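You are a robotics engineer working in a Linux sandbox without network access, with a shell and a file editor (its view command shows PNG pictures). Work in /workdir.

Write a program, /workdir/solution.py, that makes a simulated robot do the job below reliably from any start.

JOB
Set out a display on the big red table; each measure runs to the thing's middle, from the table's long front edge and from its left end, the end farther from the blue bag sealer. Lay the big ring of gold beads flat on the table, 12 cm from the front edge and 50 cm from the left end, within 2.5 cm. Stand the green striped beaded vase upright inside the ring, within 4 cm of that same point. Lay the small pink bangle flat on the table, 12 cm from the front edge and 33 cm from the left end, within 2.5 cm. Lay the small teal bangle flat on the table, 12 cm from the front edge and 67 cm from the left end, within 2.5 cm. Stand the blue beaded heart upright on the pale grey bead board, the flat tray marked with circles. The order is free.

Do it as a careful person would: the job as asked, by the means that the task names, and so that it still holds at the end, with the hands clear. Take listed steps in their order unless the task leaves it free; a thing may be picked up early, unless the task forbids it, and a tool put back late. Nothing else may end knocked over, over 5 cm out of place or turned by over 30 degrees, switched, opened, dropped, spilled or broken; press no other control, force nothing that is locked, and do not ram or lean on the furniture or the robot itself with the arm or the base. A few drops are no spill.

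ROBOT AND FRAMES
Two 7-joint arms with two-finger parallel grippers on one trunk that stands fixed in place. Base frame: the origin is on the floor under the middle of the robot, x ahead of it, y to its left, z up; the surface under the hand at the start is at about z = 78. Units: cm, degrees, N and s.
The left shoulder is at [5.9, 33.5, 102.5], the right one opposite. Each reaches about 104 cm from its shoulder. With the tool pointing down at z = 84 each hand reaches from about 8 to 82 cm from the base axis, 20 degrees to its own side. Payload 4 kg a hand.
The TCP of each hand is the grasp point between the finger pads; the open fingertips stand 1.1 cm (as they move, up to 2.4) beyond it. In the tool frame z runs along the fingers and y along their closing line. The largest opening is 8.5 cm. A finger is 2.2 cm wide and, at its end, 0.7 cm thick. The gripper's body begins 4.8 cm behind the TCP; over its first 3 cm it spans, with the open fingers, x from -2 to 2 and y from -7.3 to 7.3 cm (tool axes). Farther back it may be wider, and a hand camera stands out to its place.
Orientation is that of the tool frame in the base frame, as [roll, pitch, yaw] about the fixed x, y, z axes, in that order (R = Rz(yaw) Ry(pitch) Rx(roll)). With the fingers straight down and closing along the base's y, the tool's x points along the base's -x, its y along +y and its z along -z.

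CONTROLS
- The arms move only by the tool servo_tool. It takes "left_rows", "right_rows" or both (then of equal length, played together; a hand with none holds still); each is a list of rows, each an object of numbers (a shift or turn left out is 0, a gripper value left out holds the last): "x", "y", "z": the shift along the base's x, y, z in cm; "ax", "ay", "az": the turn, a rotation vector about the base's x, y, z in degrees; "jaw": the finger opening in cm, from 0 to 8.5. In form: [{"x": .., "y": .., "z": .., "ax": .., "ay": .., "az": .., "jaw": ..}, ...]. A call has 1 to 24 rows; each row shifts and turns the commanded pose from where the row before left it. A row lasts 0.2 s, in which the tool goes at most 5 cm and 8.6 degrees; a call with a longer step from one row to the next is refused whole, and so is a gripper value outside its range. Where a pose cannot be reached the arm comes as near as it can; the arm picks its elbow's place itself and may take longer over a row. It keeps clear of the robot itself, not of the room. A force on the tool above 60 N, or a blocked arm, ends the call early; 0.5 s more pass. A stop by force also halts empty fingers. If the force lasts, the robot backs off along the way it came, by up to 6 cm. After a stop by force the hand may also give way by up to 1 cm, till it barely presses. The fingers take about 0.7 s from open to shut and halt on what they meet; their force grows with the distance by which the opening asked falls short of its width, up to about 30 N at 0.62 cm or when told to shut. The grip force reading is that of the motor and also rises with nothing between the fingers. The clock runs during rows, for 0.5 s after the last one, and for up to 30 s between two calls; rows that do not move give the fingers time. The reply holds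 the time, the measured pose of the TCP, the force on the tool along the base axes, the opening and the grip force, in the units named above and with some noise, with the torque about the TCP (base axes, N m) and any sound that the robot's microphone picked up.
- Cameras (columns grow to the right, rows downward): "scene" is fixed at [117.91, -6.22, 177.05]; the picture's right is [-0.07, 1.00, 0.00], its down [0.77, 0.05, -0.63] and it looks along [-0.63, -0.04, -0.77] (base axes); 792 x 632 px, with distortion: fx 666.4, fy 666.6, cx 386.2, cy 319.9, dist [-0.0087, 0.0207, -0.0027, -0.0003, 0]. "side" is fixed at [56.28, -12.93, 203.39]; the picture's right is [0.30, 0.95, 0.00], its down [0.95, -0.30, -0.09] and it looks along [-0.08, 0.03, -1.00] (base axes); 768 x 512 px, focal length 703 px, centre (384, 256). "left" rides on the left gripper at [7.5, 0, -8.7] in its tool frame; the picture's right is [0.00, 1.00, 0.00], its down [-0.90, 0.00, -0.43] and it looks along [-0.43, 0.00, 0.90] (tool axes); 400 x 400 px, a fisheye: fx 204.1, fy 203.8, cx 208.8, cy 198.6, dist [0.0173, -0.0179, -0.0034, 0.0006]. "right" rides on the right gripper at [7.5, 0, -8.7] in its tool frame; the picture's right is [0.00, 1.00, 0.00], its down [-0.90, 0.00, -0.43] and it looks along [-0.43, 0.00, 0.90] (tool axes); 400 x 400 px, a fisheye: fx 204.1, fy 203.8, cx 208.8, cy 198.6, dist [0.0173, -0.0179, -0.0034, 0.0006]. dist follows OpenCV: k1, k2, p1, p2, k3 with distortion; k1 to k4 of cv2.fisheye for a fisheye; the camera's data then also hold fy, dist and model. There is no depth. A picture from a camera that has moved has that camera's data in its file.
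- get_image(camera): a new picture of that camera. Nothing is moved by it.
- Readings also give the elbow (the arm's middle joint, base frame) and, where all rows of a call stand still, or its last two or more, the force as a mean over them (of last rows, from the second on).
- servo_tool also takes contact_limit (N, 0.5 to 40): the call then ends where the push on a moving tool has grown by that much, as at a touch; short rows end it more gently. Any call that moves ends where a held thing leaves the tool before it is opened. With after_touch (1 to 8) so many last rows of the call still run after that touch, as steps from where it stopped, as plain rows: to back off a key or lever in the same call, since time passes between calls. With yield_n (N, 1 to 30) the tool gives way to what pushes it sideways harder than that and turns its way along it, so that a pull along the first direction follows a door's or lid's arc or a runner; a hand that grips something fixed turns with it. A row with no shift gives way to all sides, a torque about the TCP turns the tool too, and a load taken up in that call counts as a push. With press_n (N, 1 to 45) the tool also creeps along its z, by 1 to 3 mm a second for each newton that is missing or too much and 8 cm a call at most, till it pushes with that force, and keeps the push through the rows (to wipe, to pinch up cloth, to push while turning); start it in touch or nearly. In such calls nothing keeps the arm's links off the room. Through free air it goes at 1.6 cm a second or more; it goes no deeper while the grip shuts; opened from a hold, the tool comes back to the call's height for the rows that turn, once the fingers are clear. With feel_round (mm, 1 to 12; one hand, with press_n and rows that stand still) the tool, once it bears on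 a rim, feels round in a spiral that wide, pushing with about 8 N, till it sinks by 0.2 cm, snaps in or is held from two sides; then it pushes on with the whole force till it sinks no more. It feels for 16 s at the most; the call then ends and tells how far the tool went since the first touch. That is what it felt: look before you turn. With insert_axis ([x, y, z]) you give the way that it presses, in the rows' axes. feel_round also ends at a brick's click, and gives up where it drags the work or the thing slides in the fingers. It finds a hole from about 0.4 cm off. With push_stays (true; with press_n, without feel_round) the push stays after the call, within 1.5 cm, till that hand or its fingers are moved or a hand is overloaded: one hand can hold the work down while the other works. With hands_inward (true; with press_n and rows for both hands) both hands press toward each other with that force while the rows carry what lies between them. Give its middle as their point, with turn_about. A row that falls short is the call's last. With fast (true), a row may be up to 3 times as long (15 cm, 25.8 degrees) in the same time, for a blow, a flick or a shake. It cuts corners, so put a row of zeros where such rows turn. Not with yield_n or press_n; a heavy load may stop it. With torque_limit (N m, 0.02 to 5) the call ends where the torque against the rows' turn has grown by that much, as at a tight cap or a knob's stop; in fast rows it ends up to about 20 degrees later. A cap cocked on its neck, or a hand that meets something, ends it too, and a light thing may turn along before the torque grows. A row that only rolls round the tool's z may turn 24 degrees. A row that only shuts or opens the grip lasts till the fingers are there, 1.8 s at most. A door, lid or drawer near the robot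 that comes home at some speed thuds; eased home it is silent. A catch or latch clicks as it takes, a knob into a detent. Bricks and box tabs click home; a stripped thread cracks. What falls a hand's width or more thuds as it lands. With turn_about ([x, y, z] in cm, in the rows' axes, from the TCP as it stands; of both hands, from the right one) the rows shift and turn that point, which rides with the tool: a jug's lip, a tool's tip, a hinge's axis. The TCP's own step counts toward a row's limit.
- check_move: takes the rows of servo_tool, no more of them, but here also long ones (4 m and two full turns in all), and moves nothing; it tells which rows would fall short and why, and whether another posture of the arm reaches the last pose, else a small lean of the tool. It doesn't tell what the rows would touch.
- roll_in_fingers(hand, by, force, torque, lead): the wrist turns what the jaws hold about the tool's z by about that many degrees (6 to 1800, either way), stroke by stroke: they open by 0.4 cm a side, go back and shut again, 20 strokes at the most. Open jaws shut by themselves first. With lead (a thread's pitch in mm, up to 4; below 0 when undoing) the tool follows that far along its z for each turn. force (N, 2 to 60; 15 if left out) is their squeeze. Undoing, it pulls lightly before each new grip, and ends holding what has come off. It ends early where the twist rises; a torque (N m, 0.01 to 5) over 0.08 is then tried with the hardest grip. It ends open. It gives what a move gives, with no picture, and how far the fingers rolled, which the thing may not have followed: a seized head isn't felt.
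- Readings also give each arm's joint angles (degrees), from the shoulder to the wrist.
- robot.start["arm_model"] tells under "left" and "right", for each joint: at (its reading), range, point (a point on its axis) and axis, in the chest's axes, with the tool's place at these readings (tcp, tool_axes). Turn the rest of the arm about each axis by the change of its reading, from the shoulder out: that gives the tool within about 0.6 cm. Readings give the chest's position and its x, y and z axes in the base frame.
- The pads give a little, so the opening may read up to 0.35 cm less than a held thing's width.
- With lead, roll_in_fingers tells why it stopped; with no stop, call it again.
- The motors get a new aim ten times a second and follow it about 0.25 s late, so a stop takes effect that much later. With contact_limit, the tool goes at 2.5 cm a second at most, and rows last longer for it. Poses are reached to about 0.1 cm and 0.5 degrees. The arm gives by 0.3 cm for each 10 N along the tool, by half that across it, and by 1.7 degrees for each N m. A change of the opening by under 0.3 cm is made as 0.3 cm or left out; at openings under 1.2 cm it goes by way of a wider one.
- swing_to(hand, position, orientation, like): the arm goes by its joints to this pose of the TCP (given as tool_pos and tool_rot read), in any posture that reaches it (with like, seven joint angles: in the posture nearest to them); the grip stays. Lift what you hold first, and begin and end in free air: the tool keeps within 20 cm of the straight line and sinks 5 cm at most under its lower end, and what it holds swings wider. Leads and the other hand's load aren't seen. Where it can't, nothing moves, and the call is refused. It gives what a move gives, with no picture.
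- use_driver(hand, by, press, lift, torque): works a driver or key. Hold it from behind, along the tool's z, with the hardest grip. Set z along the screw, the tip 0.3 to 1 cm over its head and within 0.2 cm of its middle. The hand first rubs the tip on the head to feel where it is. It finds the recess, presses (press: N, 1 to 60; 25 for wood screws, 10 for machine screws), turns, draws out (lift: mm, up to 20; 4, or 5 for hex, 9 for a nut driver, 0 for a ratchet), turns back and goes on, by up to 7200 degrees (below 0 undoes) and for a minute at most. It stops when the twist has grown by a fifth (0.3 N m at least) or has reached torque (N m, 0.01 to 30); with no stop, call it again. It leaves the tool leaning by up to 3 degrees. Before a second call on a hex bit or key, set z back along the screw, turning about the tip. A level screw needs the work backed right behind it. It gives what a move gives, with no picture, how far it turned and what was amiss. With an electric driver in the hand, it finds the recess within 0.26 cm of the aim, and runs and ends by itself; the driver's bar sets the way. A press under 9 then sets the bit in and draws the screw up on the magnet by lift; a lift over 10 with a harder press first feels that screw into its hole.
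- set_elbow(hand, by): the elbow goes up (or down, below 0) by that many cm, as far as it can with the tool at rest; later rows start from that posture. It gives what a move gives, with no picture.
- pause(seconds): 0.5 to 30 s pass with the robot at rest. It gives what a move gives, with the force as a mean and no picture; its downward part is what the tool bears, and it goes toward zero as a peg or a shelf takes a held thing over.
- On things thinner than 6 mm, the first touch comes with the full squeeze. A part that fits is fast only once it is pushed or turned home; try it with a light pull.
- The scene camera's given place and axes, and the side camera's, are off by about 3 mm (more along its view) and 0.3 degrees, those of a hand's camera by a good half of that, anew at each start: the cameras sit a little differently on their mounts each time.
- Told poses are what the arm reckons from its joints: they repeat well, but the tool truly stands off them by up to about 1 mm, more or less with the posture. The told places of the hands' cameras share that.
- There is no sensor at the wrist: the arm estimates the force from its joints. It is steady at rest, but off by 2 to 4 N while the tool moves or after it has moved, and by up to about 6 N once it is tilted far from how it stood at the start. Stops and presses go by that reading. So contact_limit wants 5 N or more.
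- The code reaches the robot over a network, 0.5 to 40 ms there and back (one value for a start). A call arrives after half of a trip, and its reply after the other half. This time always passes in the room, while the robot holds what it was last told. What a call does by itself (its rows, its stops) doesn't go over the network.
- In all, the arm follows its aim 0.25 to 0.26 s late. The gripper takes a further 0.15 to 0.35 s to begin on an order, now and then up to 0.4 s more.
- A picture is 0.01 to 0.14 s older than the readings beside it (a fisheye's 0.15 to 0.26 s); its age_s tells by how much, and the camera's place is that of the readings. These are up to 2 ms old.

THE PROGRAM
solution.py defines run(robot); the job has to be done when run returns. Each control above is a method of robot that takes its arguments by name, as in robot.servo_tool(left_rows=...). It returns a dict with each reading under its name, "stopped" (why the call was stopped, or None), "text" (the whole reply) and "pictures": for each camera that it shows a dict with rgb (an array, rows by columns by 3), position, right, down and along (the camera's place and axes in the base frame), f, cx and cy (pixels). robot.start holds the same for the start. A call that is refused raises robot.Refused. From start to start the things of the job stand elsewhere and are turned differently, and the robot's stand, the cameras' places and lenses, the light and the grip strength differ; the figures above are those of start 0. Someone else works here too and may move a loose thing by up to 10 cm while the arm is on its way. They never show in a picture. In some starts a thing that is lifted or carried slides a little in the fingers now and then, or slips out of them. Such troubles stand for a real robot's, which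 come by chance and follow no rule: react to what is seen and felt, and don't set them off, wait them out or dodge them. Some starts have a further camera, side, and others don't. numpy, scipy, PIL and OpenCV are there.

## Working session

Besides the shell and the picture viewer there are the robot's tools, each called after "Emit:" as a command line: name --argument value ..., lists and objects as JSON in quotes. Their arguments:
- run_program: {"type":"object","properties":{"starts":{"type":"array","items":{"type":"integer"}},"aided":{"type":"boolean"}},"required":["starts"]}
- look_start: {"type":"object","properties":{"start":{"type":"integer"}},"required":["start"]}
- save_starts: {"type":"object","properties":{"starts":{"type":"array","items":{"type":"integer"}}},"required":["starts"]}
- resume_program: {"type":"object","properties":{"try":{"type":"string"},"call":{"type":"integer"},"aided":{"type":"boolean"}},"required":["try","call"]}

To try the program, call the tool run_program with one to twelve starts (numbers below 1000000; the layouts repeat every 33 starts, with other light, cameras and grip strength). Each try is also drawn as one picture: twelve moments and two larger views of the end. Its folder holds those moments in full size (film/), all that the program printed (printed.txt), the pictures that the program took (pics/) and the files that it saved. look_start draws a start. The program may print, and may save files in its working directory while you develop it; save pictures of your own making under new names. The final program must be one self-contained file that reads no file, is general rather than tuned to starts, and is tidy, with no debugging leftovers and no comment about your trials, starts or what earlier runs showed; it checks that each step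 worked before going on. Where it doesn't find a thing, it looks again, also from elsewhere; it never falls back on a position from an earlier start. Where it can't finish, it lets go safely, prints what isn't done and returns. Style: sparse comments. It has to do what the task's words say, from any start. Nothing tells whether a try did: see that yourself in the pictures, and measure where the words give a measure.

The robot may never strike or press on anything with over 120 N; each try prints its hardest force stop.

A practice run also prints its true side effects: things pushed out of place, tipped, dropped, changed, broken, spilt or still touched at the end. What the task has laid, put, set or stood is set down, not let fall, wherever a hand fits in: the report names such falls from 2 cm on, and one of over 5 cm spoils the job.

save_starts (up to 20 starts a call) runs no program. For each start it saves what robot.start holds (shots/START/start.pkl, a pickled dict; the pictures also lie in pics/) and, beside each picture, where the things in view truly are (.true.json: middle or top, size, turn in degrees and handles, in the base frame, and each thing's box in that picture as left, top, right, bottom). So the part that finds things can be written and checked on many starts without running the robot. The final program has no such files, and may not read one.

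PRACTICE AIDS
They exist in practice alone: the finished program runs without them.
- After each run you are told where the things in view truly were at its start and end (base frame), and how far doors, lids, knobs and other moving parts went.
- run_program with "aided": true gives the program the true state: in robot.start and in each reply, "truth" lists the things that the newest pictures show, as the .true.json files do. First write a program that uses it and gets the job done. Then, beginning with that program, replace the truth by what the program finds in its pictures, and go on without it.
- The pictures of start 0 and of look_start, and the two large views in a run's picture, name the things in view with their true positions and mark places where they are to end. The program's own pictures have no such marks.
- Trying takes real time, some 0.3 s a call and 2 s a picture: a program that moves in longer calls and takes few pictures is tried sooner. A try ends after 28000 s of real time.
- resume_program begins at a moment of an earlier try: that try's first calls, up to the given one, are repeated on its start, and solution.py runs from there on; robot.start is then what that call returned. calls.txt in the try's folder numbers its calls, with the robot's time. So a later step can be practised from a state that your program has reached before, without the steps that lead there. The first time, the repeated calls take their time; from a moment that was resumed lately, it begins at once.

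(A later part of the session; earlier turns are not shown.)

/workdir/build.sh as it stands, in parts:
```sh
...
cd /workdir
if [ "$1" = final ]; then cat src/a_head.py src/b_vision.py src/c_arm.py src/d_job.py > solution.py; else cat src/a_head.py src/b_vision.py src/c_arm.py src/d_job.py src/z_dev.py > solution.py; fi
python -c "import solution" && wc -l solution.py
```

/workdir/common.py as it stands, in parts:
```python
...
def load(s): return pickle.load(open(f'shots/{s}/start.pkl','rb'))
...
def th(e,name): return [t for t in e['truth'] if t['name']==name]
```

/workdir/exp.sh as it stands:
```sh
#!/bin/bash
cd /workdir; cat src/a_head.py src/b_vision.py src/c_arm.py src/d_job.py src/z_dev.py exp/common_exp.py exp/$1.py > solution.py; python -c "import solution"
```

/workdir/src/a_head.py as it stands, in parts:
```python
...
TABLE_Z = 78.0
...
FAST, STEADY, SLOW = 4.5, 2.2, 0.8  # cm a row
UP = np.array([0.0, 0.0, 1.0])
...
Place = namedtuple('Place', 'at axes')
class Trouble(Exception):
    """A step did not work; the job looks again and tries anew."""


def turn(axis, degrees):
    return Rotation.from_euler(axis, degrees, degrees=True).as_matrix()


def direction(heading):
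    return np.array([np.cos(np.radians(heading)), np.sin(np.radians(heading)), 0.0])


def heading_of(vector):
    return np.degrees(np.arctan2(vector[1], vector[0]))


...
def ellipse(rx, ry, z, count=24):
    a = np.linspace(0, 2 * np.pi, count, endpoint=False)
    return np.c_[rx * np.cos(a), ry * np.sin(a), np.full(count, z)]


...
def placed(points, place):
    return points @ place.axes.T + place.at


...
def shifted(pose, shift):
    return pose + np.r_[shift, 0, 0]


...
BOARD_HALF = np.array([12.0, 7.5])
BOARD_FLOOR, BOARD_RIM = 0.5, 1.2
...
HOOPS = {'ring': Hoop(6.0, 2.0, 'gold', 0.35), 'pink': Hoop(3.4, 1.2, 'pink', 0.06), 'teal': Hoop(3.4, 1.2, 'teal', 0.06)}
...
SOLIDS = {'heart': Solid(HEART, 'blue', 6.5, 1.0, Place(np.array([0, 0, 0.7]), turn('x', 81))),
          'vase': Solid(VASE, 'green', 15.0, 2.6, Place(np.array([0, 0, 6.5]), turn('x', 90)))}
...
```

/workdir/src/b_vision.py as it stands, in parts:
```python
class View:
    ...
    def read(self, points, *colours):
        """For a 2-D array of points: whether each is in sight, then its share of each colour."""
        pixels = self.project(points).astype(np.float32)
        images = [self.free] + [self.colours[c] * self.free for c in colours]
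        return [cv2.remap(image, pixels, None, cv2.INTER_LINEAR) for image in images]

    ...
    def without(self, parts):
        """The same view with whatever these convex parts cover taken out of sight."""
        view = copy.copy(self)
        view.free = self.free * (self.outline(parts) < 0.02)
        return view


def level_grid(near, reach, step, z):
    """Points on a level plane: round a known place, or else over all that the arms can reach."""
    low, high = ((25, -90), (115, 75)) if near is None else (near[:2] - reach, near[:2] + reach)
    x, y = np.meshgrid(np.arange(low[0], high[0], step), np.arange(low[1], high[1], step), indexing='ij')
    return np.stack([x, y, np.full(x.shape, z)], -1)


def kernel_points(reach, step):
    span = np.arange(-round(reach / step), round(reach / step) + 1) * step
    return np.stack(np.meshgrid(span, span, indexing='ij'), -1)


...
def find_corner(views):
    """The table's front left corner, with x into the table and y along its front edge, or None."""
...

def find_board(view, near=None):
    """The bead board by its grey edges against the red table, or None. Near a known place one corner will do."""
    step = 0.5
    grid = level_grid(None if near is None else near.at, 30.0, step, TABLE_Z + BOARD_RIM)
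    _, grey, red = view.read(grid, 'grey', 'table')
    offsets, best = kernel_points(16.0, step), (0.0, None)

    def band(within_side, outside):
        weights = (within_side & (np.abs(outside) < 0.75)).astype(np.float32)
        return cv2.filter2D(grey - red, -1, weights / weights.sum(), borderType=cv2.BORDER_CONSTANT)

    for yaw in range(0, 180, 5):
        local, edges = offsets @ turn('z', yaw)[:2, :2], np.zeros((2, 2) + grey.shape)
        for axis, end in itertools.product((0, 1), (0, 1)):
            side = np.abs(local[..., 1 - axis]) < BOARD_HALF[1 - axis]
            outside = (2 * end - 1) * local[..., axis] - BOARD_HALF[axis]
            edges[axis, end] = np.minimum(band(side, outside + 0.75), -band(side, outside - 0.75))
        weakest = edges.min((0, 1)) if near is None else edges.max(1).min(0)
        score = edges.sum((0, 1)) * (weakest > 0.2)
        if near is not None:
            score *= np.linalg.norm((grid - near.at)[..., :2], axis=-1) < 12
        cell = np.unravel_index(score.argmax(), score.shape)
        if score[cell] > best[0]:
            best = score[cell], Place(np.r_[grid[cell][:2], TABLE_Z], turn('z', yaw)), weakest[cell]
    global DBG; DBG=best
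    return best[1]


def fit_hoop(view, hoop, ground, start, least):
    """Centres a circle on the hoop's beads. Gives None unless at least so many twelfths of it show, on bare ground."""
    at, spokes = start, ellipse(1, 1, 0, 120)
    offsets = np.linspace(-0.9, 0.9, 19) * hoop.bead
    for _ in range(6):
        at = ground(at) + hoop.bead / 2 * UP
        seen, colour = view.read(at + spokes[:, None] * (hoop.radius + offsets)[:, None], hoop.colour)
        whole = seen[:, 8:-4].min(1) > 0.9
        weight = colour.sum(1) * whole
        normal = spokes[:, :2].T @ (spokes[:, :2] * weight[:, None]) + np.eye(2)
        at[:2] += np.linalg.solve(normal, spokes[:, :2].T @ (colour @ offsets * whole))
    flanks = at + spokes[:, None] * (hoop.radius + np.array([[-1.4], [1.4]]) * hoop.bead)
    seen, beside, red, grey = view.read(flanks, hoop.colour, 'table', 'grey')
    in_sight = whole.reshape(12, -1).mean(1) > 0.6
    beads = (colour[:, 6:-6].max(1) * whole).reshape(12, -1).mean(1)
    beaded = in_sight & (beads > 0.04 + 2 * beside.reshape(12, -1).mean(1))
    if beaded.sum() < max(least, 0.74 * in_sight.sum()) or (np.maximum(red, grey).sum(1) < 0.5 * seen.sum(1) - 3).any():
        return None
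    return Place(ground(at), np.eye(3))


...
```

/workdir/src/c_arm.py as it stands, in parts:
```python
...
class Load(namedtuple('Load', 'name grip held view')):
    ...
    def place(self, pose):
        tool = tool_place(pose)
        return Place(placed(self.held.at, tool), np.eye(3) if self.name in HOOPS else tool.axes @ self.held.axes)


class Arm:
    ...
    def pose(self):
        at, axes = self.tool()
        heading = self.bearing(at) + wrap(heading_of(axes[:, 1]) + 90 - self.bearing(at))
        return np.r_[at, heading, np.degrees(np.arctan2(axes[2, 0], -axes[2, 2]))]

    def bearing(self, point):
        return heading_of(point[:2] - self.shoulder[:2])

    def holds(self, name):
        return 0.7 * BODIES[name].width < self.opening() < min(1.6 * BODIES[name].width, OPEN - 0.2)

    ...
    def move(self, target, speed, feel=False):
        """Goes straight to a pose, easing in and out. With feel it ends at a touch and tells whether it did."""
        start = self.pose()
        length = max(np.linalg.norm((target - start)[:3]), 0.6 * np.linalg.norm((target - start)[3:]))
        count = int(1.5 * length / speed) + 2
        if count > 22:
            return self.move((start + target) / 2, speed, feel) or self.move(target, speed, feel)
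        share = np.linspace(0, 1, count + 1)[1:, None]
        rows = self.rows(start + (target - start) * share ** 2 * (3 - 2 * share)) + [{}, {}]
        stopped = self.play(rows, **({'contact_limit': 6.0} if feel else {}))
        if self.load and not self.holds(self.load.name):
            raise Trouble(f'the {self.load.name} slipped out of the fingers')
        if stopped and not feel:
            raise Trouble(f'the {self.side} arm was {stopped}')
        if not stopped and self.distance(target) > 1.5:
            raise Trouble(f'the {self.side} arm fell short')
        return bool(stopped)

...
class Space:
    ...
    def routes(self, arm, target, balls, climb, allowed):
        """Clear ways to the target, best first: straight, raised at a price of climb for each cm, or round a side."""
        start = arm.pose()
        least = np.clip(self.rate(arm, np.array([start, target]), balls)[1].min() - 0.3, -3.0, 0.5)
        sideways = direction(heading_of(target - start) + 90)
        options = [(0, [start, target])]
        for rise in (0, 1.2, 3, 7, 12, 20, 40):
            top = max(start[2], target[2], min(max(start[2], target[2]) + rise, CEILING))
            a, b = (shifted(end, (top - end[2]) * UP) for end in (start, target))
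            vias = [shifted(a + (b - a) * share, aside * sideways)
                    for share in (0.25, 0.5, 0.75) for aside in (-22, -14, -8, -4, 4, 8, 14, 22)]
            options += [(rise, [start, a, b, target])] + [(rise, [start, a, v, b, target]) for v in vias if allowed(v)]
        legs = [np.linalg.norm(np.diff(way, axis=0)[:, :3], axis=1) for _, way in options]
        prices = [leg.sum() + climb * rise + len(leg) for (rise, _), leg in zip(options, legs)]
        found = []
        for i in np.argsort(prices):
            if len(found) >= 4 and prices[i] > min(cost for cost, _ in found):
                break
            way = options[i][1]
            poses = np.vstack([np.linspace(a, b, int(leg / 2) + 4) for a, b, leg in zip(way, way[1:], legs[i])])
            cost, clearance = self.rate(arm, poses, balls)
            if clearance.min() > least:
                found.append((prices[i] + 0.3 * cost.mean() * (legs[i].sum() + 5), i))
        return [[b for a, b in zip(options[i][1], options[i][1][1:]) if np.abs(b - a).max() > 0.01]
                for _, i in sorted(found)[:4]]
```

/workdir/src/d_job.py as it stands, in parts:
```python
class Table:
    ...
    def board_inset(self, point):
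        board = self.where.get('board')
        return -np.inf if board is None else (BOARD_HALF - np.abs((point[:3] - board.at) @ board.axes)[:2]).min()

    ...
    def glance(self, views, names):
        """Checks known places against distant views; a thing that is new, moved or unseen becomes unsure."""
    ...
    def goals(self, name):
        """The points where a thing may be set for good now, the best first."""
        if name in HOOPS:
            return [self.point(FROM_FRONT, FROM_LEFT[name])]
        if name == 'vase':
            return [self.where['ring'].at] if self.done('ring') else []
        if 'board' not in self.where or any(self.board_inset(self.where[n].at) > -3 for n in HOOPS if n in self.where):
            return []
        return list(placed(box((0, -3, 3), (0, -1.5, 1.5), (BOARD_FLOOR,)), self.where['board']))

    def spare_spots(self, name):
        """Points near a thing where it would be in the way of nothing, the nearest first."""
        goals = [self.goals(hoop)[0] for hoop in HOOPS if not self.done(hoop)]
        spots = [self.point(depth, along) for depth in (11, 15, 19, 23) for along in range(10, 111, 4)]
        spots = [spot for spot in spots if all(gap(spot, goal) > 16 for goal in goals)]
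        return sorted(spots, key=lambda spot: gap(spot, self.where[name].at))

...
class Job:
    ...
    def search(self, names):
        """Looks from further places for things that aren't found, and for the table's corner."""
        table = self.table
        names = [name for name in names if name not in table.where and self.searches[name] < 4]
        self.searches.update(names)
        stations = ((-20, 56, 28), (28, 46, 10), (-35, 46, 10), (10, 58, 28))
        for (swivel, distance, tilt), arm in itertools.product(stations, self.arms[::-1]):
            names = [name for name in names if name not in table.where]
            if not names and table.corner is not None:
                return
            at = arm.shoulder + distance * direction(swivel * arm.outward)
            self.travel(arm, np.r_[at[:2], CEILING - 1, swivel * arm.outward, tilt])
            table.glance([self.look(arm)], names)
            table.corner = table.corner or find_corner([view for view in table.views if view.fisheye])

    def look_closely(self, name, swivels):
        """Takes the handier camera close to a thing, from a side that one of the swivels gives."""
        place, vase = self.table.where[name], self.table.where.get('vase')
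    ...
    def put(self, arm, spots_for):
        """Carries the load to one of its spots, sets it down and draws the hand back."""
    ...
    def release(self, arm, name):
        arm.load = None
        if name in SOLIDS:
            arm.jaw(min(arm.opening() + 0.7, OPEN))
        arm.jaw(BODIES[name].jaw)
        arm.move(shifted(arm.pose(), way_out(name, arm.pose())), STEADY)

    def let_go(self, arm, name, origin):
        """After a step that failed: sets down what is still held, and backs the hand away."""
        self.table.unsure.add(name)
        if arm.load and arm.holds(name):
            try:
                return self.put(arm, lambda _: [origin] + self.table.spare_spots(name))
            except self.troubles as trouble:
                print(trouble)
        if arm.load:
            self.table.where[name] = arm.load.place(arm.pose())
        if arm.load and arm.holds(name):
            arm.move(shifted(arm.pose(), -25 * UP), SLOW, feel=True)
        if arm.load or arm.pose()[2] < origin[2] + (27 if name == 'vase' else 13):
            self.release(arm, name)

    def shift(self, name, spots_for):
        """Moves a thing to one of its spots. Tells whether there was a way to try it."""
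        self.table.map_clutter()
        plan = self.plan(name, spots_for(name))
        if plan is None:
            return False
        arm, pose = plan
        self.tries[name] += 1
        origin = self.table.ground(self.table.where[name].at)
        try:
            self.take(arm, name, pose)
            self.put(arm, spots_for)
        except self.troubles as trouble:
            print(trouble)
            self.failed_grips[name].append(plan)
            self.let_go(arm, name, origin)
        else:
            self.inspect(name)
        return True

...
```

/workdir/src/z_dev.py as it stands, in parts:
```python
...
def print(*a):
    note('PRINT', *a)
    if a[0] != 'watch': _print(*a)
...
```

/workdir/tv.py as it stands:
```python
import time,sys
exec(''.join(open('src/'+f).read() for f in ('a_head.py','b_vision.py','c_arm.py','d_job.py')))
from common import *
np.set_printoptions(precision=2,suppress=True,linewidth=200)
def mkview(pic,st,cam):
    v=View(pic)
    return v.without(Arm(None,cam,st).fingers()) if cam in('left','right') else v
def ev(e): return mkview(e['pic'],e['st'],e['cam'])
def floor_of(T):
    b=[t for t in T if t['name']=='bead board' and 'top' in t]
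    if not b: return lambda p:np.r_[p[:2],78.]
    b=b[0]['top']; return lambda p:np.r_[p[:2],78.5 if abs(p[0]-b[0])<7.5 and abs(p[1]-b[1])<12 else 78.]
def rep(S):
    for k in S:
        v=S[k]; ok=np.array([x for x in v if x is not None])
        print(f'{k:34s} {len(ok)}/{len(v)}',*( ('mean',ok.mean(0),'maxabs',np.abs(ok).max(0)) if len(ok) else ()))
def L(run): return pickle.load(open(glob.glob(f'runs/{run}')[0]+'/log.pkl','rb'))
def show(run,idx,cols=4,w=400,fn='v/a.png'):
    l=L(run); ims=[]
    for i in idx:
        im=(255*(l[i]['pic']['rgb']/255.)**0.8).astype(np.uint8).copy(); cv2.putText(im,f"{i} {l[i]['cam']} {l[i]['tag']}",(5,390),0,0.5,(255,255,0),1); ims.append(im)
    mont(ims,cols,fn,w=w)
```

```bash
cd /workdir && python3 - <<'E'
s=open('src/b_vision.py').read()
a=s.index('def find_board'); b=s.index('def fit_hoop')
s=s[:a]+'''def find_board(view, near=None):
    """The bead board by its four grey edges against the red table, or None. Near a known place three will do."""
    step = 0.5
    grid = level_grid(None if near is None else near.at, 28.0, step, TABLE_Z + BOARD_RIM)
    _, grey, red = view.read(grid, 'grey', 'table')
    offsets, best = kernel_points(16.0, step), (1.2, None)
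    allowed = near is None or np.linalg.norm((grid - near.at)[..., :2], axis=-1) < 13

    def band(along, across):
        weights = (along & (np.abs(across) < 0.75)).astype(np.float32)
        return cv2.filter2D(grey - red, -1, weights / weights.sum(), borderType=cv2.BORDER_CONSTANT)

    for yaw in range(0, 180, 5):
        local, edges = offsets @ turn('z', yaw)[:2, :2], []
        for axis, sign in itertools.product((0, 1), (-1, 1)):
            along, outside = np.abs(local[..., 1 - axis]) < BOARD_HALF[1 - axis], sign * local[..., axis] - BOARD_HALF[axis]
            edges.append(np.minimum(band(along, outside + 0.75), -band(along, outside - 0.75)))
        score = sum(edges) * allowed * ((np.array(edges) > 0.2).sum(0) >= (4 if near is None else 3))
        cell = np.unravel_index(score.argmax(), score.shape)
        if score[cell] > best[0]:
            best = score[cell], Place(np.r_[grid[cell][:2], TABLE_Z], turn('z', yaw))
    global DBG; DBG=best+(0,)
    return best[1]


'''+s[b:]
open('src/b_vision.py','w').write(s)
E
export OMP_NUM_THREADS=1 OPENBLAS_NUM_THREADS=1; time python3 t25.py 008,013; python3 t22.py 008,013 | grep -v "any"
```

```text
near False good 166 score [1.3  1.79 2.41 2.74] weakest [0. 0. 0. 0.] err [0.8 1.2 5. ] bad 0 miss 29
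  miss [('40', 37, 'put>wat'), ('40', 49, 'put>wat'), ('41', 37, 'put>wat'), ('41', 44, 'inspect'), ('41', 49, 'put>wat'), ('44', 37, 'put>wat'), ('44', 44, 'inspect'), ('44', 49, 'put>wat'), ('45', 47, 'put>wat'), ('45', 59, 'put>wat'), ('46', 13, 'inspect'), ('46', 45, 'put>wat'), ('46', 57, 'put>wat'), ('47', 37, 'put>wat'), ('47', 44, 'inspect'), ('47', 49, 'put>wat'), ('48', 44, 'inspect'), ('51', 13, 'inspect'), ('52', 52, 'inspect'), ('53', 0, 'survey')]
near True good 212 score [1.22 1.44 2.03 2.55] weakest [0. 0. 0. 0.] err [0.5 1.  5. ] bad 0 miss 7
  miss [('44', 49, 'put>wat'), ('45', 59, 'put>wat'), ('46', 57, 'put>wat'), ('53', 0, 'survey'), ('53', 61, 'put>wat'), ('61', 2, 'survey>'), ('62', 44, 'inspect')]
pink near 0                        17/17 mean [-0.01  0.04] maxabs [0.34 0.28]
pink near 15                       67/67 mean [ 0.05 -0.02] maxabs [0.5  0.49]
pink near 30                       77/77 mean [0.07 0.1 ] maxabs [0.48 0.98]
pink near 45                       201/215 mean [0.08 0.22] maxabs [0.69 0.87]
ring near 0                        18/18 mean [-0.01  0.08] maxabs [0.27 0.56]
ring near 15                       38/38 mean [0.01 0.06] maxabs [0.52 0.44]
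ring near 30                       122/122 mean [0.04 0.02] maxabs [0.6  0.83]
ring near 45                       187/187 mean [0.08 0.15] maxabs [0.46 0.9 ]
teal near 0                        20/20 mean [-0.02  0.06] maxabs [0.36 0.29]
teal near 15                       79/79 mean [0.01 0.04] maxabs [0.31 0.55]
teal near 30                       100/100 mean [0.01 0.13] maxabs [0.36 0.42]
teal near 45                       128/219 mean [0.08 0.16] maxabs [0.64 0.61]
bad 7
008_start47 46 take>aim teal False [ 75.6 -28.7] [51.6 -6.8] 1.0
008_start47 56 inspect pink False [ 77.4 -17.4] [52.  27.3] 0.0
013_start52 55 take>aim teal False [105.8 -64.4] [ 46.8 -10.9] 0.0
013_start54 31 take>aim pink False [ 71.9 -22.7] [47.2 23. ] 0.0
013_start57 45 take>aim pink True [57.9 24.5] [57.  23.2] 1.0
013_start57 47 take>aim pink True [57.9 24.6] [57.  23.2] 1.0
013_start61 62 survey>search pink False [ 79.1 -27.6] [78.  -2.4] 1.0
miss 0
real	3m37.785s
user	7m10.153s
sys	0m0.638s
```

```bash
cd /workdir && cat > t26.py <<'E'
from tv import *
from multiprocessing import Pool
def fl(v,k,c):
    h=HOOPS[k]; at=np.array(c,float); spokes=ellipse(1,1,0,120)
    seen,red,grey=v.read(at + spokes[:, None] * (h.radius + np.array([[-1.4], [1.4]]) * h.bead),'table','grey')
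    return np.maximum(red,grey).sum(0)/np.maximum(seen.sum(0),1),seen.sum(0)
def one(d):
    R=[]
    for i,e in enumerate(pickle.load(open(d+'/log.pkl','rb'))):
        if e['cam'] not in('left','right'): continue
        v=ev(e); W={}
        for k,n in (('heart','beaded heart'),('vase','striped beaded vase')):
            for t in th(e,n):
                if t['tilt']<15: W[k]=Place(np.array(t['centre'])-(0,0,5.45 if k=='heart' else 15.35),turn('z',t['yaw']))
        v=v.without([placed(part,W[o]) for o in W for part in SOLIDS[o].parts])
        for k,n in (('pink','bead bangle'),('ring','bead ring')):
            for t in th(e,n):
                if t['centre'][2]<79.4 and np.linalg.norm(t['centre']-v.at)<60:
                    f,s=fl(v,k,t['centre'])
                    if s.max()>40: R.append((k,d[-2:],i,e['tag'],f,s))
    return R
if __name__=='__main__':
    for run,i,c in (('008_start47',56,(77.4,-17.4,78.6)),('013_start54',31,(71.9,-22.7,78.6)),('013_start61',62,(79.1,-27.6,78.6))): print(fl(ev(L(run)[i]),'pink',c))
    with Pool(2) as P: R=sum(P.map(one,glob.glob('runs/008*')+glob.glob('runs/013*'),1),[])
    for k in ('pink','ring'):
        r=[x for x in R if x[0]==k]
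        for j in (0,1):
            rr=sorted([x for x in r if x[5][j]>15],key=lambda x:x[4][j]); print(k,j,np.percentile([x[4][j] for x in rr],[0,1,5,20]),[(x[1:4],x[5][j].round()) for x in rr[:4]])
E
python3 t26.py
```

```text
(array([0.21, 0.88], dtype=float32), array([120.  ,  89.87], dtype=float32))
(array([0.52, 0.71], dtype=float32), array([120.  , 108.05], dtype=float32))
(array([0.2 , 0.98], dtype=float32), array([93.28, 71.25], dtype=float32))
pink 0 [0.55 0.64 0.79 0.98] [(('47', 40, 'survey'), np.float32(120.0)), (('47', 18, 'survey'), np.float32(120.0)), (('61', 115, 'inspect'), np.float32(120.0)), (('47', 52, 'survey'), np.float32(120.0))]
pink 1 [0.71 0.73 0.87 0.96] [(('61', 57, 'survey>search'), np.float32(120.0)), (('61', 77, 'inspect'), np.float32(120.0)), (('61', 82, 'inspect'), np.float32(120.0)), (('61', 61, 'survey>search'), np.float32(120.0))]
ring 0 [0.16 0.43 0.72 0.94] [(('53', 61, 'put>watch'), np.float32(42.0)), (('41', 36, 'take'), np.float32(40.0)), (('41', 35, 'take>aim'), np.float32(44.0)), (('54', 126, 'inspect'), np.float32(21.0))]
ring 1 [0.67 0.81 0.88 0.97] [(('53', 35, 'take>aim'), np.float32(120.0)), (('61', 12, 'inspect'), np.float32(120.0)), (('41', 33, 'take>aim'), np.float32(120.0)), (('53', 36, 'take'), np.float32(120.0))]
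```

```bash
cd /workdir && python3 - <<'E'
s=open('src/b_vision.py').read()
s=s.replace("""    if beaded.sum() < max(least, 0.74 * in_sight.sum()) or (np.maximum(red, grey).sum(1) < 0.5 * seen.sum(1) - 3).any():
""","""    on_bare_ground = (np.maximum(red, grey).sum(0) > 0.62 * seen.sum(0) - 10).all()
    if beaded.sum() < max(least, 0.74 * in_sight.sum()) or not on_bare_ground:
""")
s=s.replace("    global DBG; DBG=best+(0,)\n","")
open('src/b_vision.py','w').write(s)
E
export OMP_NUM_THREADS=1 OPENBLAS_NUM_THREADS=1; python3 t22.py 008,013 | grep -v "any [013]"; grep -n "PRINT\|PLAN\|check" runs/013_start54/out.txt | cut -c1-220 | head -20;  sed -n 272,281p runs/013_start61/out.txt | cut -c1-200
```

```text
pink any 45                        195/215 mean [0.08 0.23] maxabs [0.69 0.87]
pink near 0                        17/17 mean [-0.01  0.04] maxabs [0.34 0.28]
pink near 15                       67/67 mean [ 0.05 -0.02] maxabs [0.5  0.49]
pink near 30                       77/77 mean [0.07 0.1 ] maxabs [0.48 0.98]
pink near 45                       200/215 mean [0.09 0.22] maxabs [0.69 0.87]
ring any 45                        187/187 mean [0.08 0.15] maxabs [0.46 0.9 ]
ring near 0                        18/18 mean [-0.01  0.08] maxabs [0.27 0.56]
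ring near 15                       38/38 mean [0.01 0.06] maxabs [0.52 0.44]
ring near 30                       119/122 mean [0.04 0.02] maxabs [0.6  0.83]
ring near 45                       187/187 mean [0.08 0.15] maxabs [0.46 0.9 ]
teal any 45                        114/219 mean [0.08 0.16] maxabs [0.64 0.61]
teal near 0                        20/20 mean [-0.02  0.06] maxabs [0.36 0.29]
teal near 15                       79/79 mean [0.01 0.04] maxabs [0.31 0.55]
teal near 30                       100/100 mean [0.01 0.13] maxabs [0.36 0.42]
teal near 45                       128/219 mean [0.08 0.16] maxabs [0.64 0.61]
bad 3
008_start47 46 take>aim teal False [ 75.6 -28.7] [51.6 -6.8] 1.0
013_start57 45 take>aim pink True [57.9 24.5] [57.  23.2] 1.0
013_start57 47 take>aim pink True [57.9 24.6] [57.  23.2] 1.0
miss 3
013_start53 33 take>aim ring 38
013_start53 34 take>aim ring 36
013_start53 35 take>aim ring 34
19:   PLAN ring ('left', array([ 50.48,  -6.86,  80.59, -47.88,   0.  ])) 0.1s
56:   PLAN pink ('left', array([69.94,  3.43, 80.78, -3.61, 12.  ])) 0.1s
71:PRINT the left arm finds no clear way
91:   PLAN pink ('left', array([ 66.48,  -0.76,  80.78, -88.21,  12.  ])) 0.1s
130:   PLAN teal ('left', array([ 68.91, -13.88,  80.79, -22.42,  36.  ])) 0.1s
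146:PRINT the left arm finds no clear way
147:PRINT the left arm finds no clear way
166:   PLAN teal ('right', array([ 69.32, -14.23,  80.79, -17.08,  36.  ])) 0.1s
176:PRINT the hand met something on its way to the teal
193:   PLAN teal ('right', array([ 69.4 , -14.18,  80.75, -17.13,  40.  ])) 0.1s
203:PRINT the hand met something on its way to the teal
220:   PLAN teal ('left', array([ 69.06, -13.99,  80.75, -22.4 ,  40.  ])) 0.1s
232:PRINT the hand met something on its way to the teal
249:   PLAN teal ('right', array([ 69.76, -14.35,  80.82, -17.23,  32.  ])) 0.1s
260:PRINT the hand met something on its way to the teal
277:   PLAN teal ('left', array([ 69.54, -14.22,  80.82, -22.38,  32.  ])) 0.1s
279:PRINT the left arm finds no clear way
293:   PLAN teal ('left', array([ 69.9 , -14.47,  80.75, -10.38,  40.  ])) 0.1s
304:PRINT the hand met something on its way to the teal
321:   PLAN teal ('left', array([ 69.29, -14.1 ,  80.75, -22.37,  40.  ])) 0.1s
     find pink None
265 pic 65 scene survey
266 pic 66 side survey
268 servo l t=345 [ 45.96  29.93 119.02   0.46  10.3 ] o 8.53 F [0.7, 0.4, 0.4] q [50, 5, 52, 77, -5, 89, 1] inspect>follow 
270 servo r t=349 [ 67.83 -14.11  97.68  17.38  14.4 ] o 8.53 F [-0.1, 1.5, 1.1] q [19, 39, 4, 65, -3, 62, 2] inspect>follow 
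271 pic 67 right inspect
     find heart (array([ 80.09, -12.05,  79.2 ]), '-107', 'LYING')
   PLAN heart ('right', array([ 78.45, -11.54,  80.74, 163.01, -24.  ])) 0.0s
PRINT the right arm finds no clear way
273 servo r t=354 [ 45.94 -30.04 119.     0.37  10.5 ] o 8.53 F [2.1, 3.0, -0.5] q [13, 4, 10, 76, 0, 89, -3] survey>follow 
```

```bash
cd /workdir && python3 - <<'E'
s=open('src/a_head.py').read()
s=s.replace('''    """A step did not work; the job looks again and tries anew."""
''','''    """A step did not work; the job looks again and tries anew."""


class Slip(Trouble):
    """The load has slid out of its grip, wholly or in part."""
''')
open('src/a_head.py','w').write(s)

s=open('src/c_arm.py').read()
s=s.replace("""        if self.load and not self.holds(self.load.name):
            raise Trouble(f'the {self.load.name} slipped out of the fingers')
""","""        if self.load and (not self.holds(self.load.name) or 'left the tool' in (stopped or '')):
            raise Slip(f'the {self.load.name} slipped')
""")
s=s.replace("""        \"\"\"Clear ways to the target, best first: straight, raised at a price of climb for each cm, or round a side.\"\"\"
""","""        \"\"\"Clear ways to the target, best first: straight, raised at a price of climb for each cm, or by a detour.\"\"\"
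""")
s=s.replace("""        sideways = direction(heading_of(target - start) + 90)
""","""        sideways = direction(heading_of(target - start) + 90)
        handy = arm.shoulder + 48 * direction(arm.bearing((start + target) / 2))
""")
s=s.replace("""            vias = [shifted(a + (b - a) * share, aside * sideways)
                    for share in (0.25, 0.5, 0.75) for aside in (-22, -14, -8, -4, 4, 8, 14, 22)]
            options += [(rise, [start, a, b, target])] + [(rise, [start, a, v, b, target]) for v in vias if allowed(v)]
""","""            detours = [[shifted(a + (b - a) * share, aside * sideways)]
                       for share in (0.25, 0.5, 0.75) for aside in (-22, -14, -8, -4, 4, 8, 14, 22)]
            detours += [[], [np.r_[handy[:2], end[2:]] for end in (a, b)]]
            options += [(rise, [start, a, *vias, b, target]) for vias in detours if all(map(allowed, vias))]
""")
open('src/c_arm.py','w').write(s)

s=open('src/d_job.py').read()
s=s.replace("""        if 'board' not in self.where or any(self.board_inset(self.where[n].at) > -3 for n in HOOPS if n in self.where):
            return []
""","""        if 'board' not in self.where or any(n not in self.where or self.board_inset(self.where[n].at) > -3 for n in HOOPS):
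            return []
""")
s=s.replace("""            table.corner = table.corner or find_corner([view for view in table.views if view.fisheye])
""","""            table.corner = table.corner or find_corner([view for view in table.views if view.fisheye])
        if 'board' in table.where and self.look_closely('board', (0, -30, 30)):
            table.glance(table.views[-1:], [name for name in names if name not in table.where])
""")
s=s.replace("""    def let_go(self, arm, name, origin):
        \"\"\"After a step that failed: sets down what is still held, and backs the hand away.\"\"\"
        self.table.unsure.add(name)
        if arm.load and arm.holds(name):
            try:
                return self.put(arm, lambda _: [origin] + self.table.spare_spots(name))
            except self.troubles as trouble:
                print(trouble)
        if arm.load:
            self.table.where[name] = arm.load.place(arm.pose())
        if arm.load and arm.holds(name):
            arm.move(shifted(arm.pose(), -25 * UP), SLOW, feel=True)
        if arm.load or arm.pose()[2] < origin[2] + (27 if name == 'vase' else 13):
            self.release(arm, name)
""","""    def let_go(self, arm, name, origin, slipped):
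        \"\"\"After a step that failed: puts back what is firmly held, lowers what is not, and backs the hand away.\"\"\"
        self.table.unsure.add(name)
        if arm.load and not slipped:
            try:
                return self.put(arm, lambda _: [origin] + self.table.spare_spots(name))
            except self.troubles as trouble:
                print(trouble)
        load, arm.load = arm.load, None
        if load:
            self.table.where[name] = load.place(arm.pose())
            if arm.holds(name):
                arm.move(shifted(arm.pose(), (load.grip - arm.pose())[2] * UP - UP), SLOW, feel=True)
        if load or arm.pose()[2] < origin[2] + (27 if name == 'vase' else 13):
            self.release(arm, name)
""")
s=s.replace("self.let_go(arm, name, origin)\n","self.let_go(arm, name, origin, isinstance(trouble, Slip))\n")
open('src/d_job.py','w').write(s)
E
cat build.sh events.py; ./build.sh; python3 events.py runs/013* runs/008* 2>&1 | cut -c1-200 | tail -40
```

```text
#!/bin/bash
cd /workdir
if [ "$1" = final ]; then cat src/a_head.py src/b_vision.py src/c_arm.py src/d_job.py > solution.py; else cat src/a_head.py src/b_vision.py src/c_arm.py src/d_job.py src/z_dev.py > solution.py; fi
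python -c "import solution" && wc -l solution.py
import sys,pickle,glob,numpy as np
from scipy.spatial.transform import Rotation as Rot
np.set_printoptions(precision=1,suppress=True)
def named(T,prev):
    o={}
    for t in T:
        if t['name']=='bead bangle': continue
        if 'centre' in t or t['name']=='bead board' and 'top' in t:
            n=t['name']+('' if 'centre' in t else ' top')
            if n in('bead cup','large bead','bead board'): continue
            o[n]=t
    B=[t for t in T if t['name']=='bead bangle']
    if 'pink' not in prev and len(B)==2:
        B.sort(key=lambda t:-t['centre'][1]); o['pink'],o['teal']=B
    elif 'pink' in prev:
        d=lambda t,k:np.linalg.norm(np.array(t['centre'])-prev[k]['centre'])
        if len(B)==2:
            if min(d(B[0],'pink'),d(B[1],'teal'))>min(d(B[1],'pink'),d(B[0],'teal')): B=B[::-1]
            o['pink'],o['teal']=B
        elif B: o['pink' if d(B[0],'pink')<d(B[0],'teal') else 'teal']=B[0]
    return o
for d in sys.argv[1:]:
    C=pickle.load(open(d+'/calls.pkl','rb')); prev={}; pst=None; print('==',d)
    for i,(tag,hand,st) in enumerate(C):
        if tag=='plan' or 'truth' not in st: continue
        cur=named(st['truth'],prev)
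        p=np.array(st[hand+'_tool_pos']); R=Rot.from_euler('xyz',st[hand+'_tool_rot'],degrees=True).as_matrix()
        for n,t in cur.items():
            if n in prev:
                c=np.array(t.get('centre',t.get('top'))); c0=np.array(prev[n].get('centre',prev[n].get('top')))
                if np.linalg.norm(c-c0)>0.45 or abs(t.get('tilt',0)-prev[n].get('tilt',0))>1:
                    p0=np.array(pst[hand+'_tool_pos']); R0=Rot.from_euler('xyz',pst[hand+'_tool_rot'],degrees=True).as_matrix()
                    rel=R.T@(c-p)-R0.T@(c0-p0)
                    if np.linalg.norm(rel)>0.3 or abs(t.get('tilt',0)-prev[n].get('tilt',0))>1:
                        print(i,st['clock'],tag,hand[0],n,c0,'->',c,'yaw',prev[n].get('yaw'),t.get('yaw'),'tilt',prev[n].get('tilt'),t.get('tilt'),'tcp',p0,p,'o',st[hand+'_opening'],'rel',rel)
        prev.update(cur); pst=st
1171 solution.py
== runs/013_start60
11 36.7 take r bead ring [ 47.3 -17.5  79. ] -> [ 47.8 -17.3  79. ] yaw -45.0 -40.0 tilt 0 0 tcp [ 45.3 -11.9  80.6] [ 45.3 -11.9  80.6] o 1.96 rel [ 0.5  0.  -0. ]
26 72.0 take r pink [77.6 -5.  79.1] -> [78.1 -4.7 79.2] yaw -90.0 -79.0 tilt 0 1 tcp [75.7 -2.2 81.3] [75.7 -2.2 81.3] o 1.2 rel [0.6 0.  0.1]
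27 74.4 take r pink [78.1 -4.7 79.2] -> [78.1 -4.6 82. ] yaw -79.0 -78.0 tilt 1 3 tcp [75.7 -2.2 81.3] [75.7 -2.2 84.3] o 1.2 rel [-0.  -0.   0.2]
29 81.5 put>follow r pink [65.1  6.8 81.8] -> [51.9 18.4 81.2] yaw -65.0 -51.0 tilt 4 7 tcp [62.2  8.6 84.2] [48.7 19.5 83.7] o 1.2 rel [-0.1 -0.   0.1]
30 83.9 put r pink [51.9 18.4 81.2] -> [52.  18.4 78.7] yaw -51.0 -51.0 tilt 7 2 tcp [48.7 19.5 83.7] [48.6 19.5 80.9] o 1.2 rel [ 0.1  0.1 -0.2]
31 85.4 put>release r pink [52.  18.4 78.7] -> [51.9 18.4 78.6] yaw -51.0 -51.0 tilt 2 0 tcp [48.6 19.5 80.9] [48.6 19.5 80.8] o 3.45 rel [ 0.  -0.1 -0. ]
69 180.3 put>follow r beaded heart [58.1 13.5 86.4] -> [66.8 -2.6 86.3] yaw -166.0 -164.0 tilt 0 3 tcp [58.  13.5 88.8] [66.8 -2.6 88.8] o 5.31 rel [-0.1 -0.   0. ]
70 183.2 put>follow r beaded heart [66.8 -2.6 86.3] -> [ 76.5 -10.5  85.8] yaw -164.0 -163.0 tilt 3 6 tcp [66.8 -2.6 88.8] [ 77.  -10.2  88.7] o 5.2 rel [-0.8  0.1  0. ]
73 188.3 put>release r beaded heart [ 76.5 -10.4  84.1] -> [ 76.5 -10.7  84. ] yaw -163.0 -162.0 tilt 5 1 tcp [ 77.1 -10.1  86.9] [ 77.  -10.1  86.9] o 5.89 rel [-0.   0.3  0.1]
92 251.6 put>follow r striped beaded vase [ 52.1 -38.6  98.1] -> [ 52.  -18.6  97.9] yaw 18.0 39.0 tilt 0 1 tcp [ 52.2 -38.4 108.5] [ 52.1 -18.2 108.5] o 6.99 rel [-0.3 -0.1 -0.2]
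== runs/013_start61
99 281.6 put>release l beaded heart [75.6 -9.8 85.1] -> [ 75.5 -10.1  85. ] yaw -31.0 -33.0 tilt 1 4 tcp [75.6 -9.8 87.5] [75.6 -9.7 87.5] o 6.12 rel [0.  0.4 0.2]
100 282.9 put>release l beaded heart [ 75.5 -10.1  85. ] -> [ 75.2 -11.   84.7] yaw -33.0 -33.0 tilt 4 13 tcp [75.6 -9.7 87.5] [75.6 -9.7 87.5] o 8.53 rel [0.  0.9 0.4]
101 285.1 put>release l beaded heart [ 75.2 -11.   84.7] -> [ 75.  -10.6  81. ] yaw -33.0 -106.0 tilt 13 81 tcp [75.6 -9.7 87.5] [75.5 -9.7 94.5] o 8.53 rel [-6.3 -0.2  8.6]
101 285.1 put>release l pink [76.1 -5.  79.1] -> [78.  -2.4 79.1] yaw -90.0 -102.0 tilt 0 0 tcp [75.6 -9.7 87.5] [75.5 -9.7 94.5] o 8.53 rel [-3.8 -3.1  6. ]
== runs/013_start62
42 115.4 take r teal [75.5 -6.5 79.1] -> [76.  -6.1 79.2] yaw -90.0 -78.0 tilt 0 1 tcp [73.6 -3.6 81.3] [73.6 -3.6 81.3] o 1.2 rel [ 0.6 -0.1  0.1]
== runs/008_start40
== runs/008_start41
108 296.3 put r striped beaded vase [52.2  0.5 96.9] -> [52.2  0.2 93.4] yaw -155.0 -156.0 tilt 0 1 tcp [ 52.2   0.5 107.2] [ 52.2   0.7 104. ] o 6.64 rel [-0.3 -0.1 -0.5]
== runs/008_start44
15 44.0 put>follow r bead ring [ 42.1 -25.   82. ] -> [ 47.2 -19.4  81.6] yaw -32.0 -24.0 tilt 0 4 tcp [ 43.6 -30.8  83.7] [ 49.4 -24.9  83.6] o 1.96 rel [-0.1 -0.   0.3]
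16 48.2 put>follow r bead ring [ 47.2 -19.4  81.6] -> [47.3  1.3 81.4] yaw -24.0 -3.0 tilt 4 8 tcp [ 49.4 -24.9  83.6] [51.3 -3.  83.7] o 1.96 rel [-0.1  0.1  0.4]
19 53.3 put r bead ring [47.3  1.3 81.3] -> [47.2  1.3 79.1] yaw -3.0 -3.0 tilt 8 1 tcp [51.3 -3.1 83.7] [51.3 -3.1 80.6] o 1.96 rel [-0.1 -0.1 -0.8]
36 94.2 put>follow r pink [70.5 -4.7 82.2] -> [59.1  6.9 81.8] yaw -86.0 -83.0 tilt 1 3 tcp [68.3 -2.2 84.3] [56.5  9.2 84. ] o 1.32 rel [-0.   0.1  0.1]
40 103.1 put>release r pink [47.6 18.7 78.7] -> [47.6 18.6 78.6] yaw -75.0 -76.0 tilt 2 0 tcp [44.8 20.6 80.8] [44.8 20.6 80.7] o 3.4 rel [-0.1  0.1 -0. ]
== runs/008_start45
14 44.3 put>follow r bead ring [58.3 -8.  82. ] -> [47.   6.4 81.8] yaw -14.0 4.0 tilt 0 2 tcp [ 61.  -13.3  83.6] [51.2  2.3 83.6] o 2.01 rel [0.  0.1 0.2]
35 99.5 put>follow l pink [63.3 11.5 81.8] -> [46.8 20.9 78.6] yaw -108.0 -160.0 tilt 0 0 tcp [64.7 14.7 84.1] [49.5 26.1 83.8] o 0.0 rel [0.4 2.  3.3]
94 236.6 put>follow l beaded heart [63.2 18.1 86.1] -> [79.2 -4.3 86.5] yaw 151.0 154.0 tilt 0 2 tcp [62.9 18.3 88.5] [78.9 -4.3 88.8] o 5.37 rel [-0.  -0.1 -0.2]
118 317.9 put>follow r striped beaded vase [ 46.6 -48.   99.9] -> [ 50.5 -21.9  99.7] yaw -67.0 -45.0 tilt 0 0 tcp [ 46.7 -47.9 110.3] [ 51.  -20.8 110.2] o 6.6 rel [-0.2 -0.  -1.1]
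== runs/008_start46
54 141.1 put>follow r teal [ 80.6 -12.1  82.1] -> [ 68.  -11.8  78.7] yaw -90.0 -22.0 tilt 0 0 tcp [ 79.  -15.   84.4] [ 68.  -16.3  84.2] o 0.0 rel [-1.2 -1.2  3. ]
91 227.8 put>follow l beaded heart [62.2 12.4 86.4] -> [79.6 -6.8 86.2] yaw -175.0 150.0 tilt 0 5 tcp [61.7 12.3 88.8] [79.4 -6.7 88.7] o 5.32 rel [-0.3  0.  -0.1]
96 241.1 put>release l beaded heart [79.6 -7.4 84.1] -> [79.5 -7.6 84. ] yaw 150.0 149.0 tilt 5 0 tcp [79.5 -7.2 86.5] [79.5 -7.2 86.5] o 5.99 rel [-0.   0.2  0.1]
== runs/008_start47
12 39.2 take r bead ring [ 58.  -15.9  79. ] -> [ 57.4 -16.1  79. ] yaw -15.0 -20.0 tilt 0 0 tcp [ 55.8 -10.5  80.6] [ 55.8 -10.5  80.6] o 1.96 rel [-0.6  0.   0. ]
51 129.6 take r teal [75.7 -5.1 79.1] -> [75.4 -5.4 82. ] yaw -90.0 -98.0 tilt 0 9 tcp [73.5 -2.6 81.4] [73.5 -2.7 84.4] o 1.16 rel [-0.4  0.  -0.1]
55 139.1 put>release r teal [51.6 -6.8 79.1] -> [51.6 -6.8 78.6] yaw -102.0 -103.0 tilt 8 0 tcp [49.9 -4.  81.4] [49.9 -4.  81.4] o 3.4 rel [-0.1 -0.   0.5]
```

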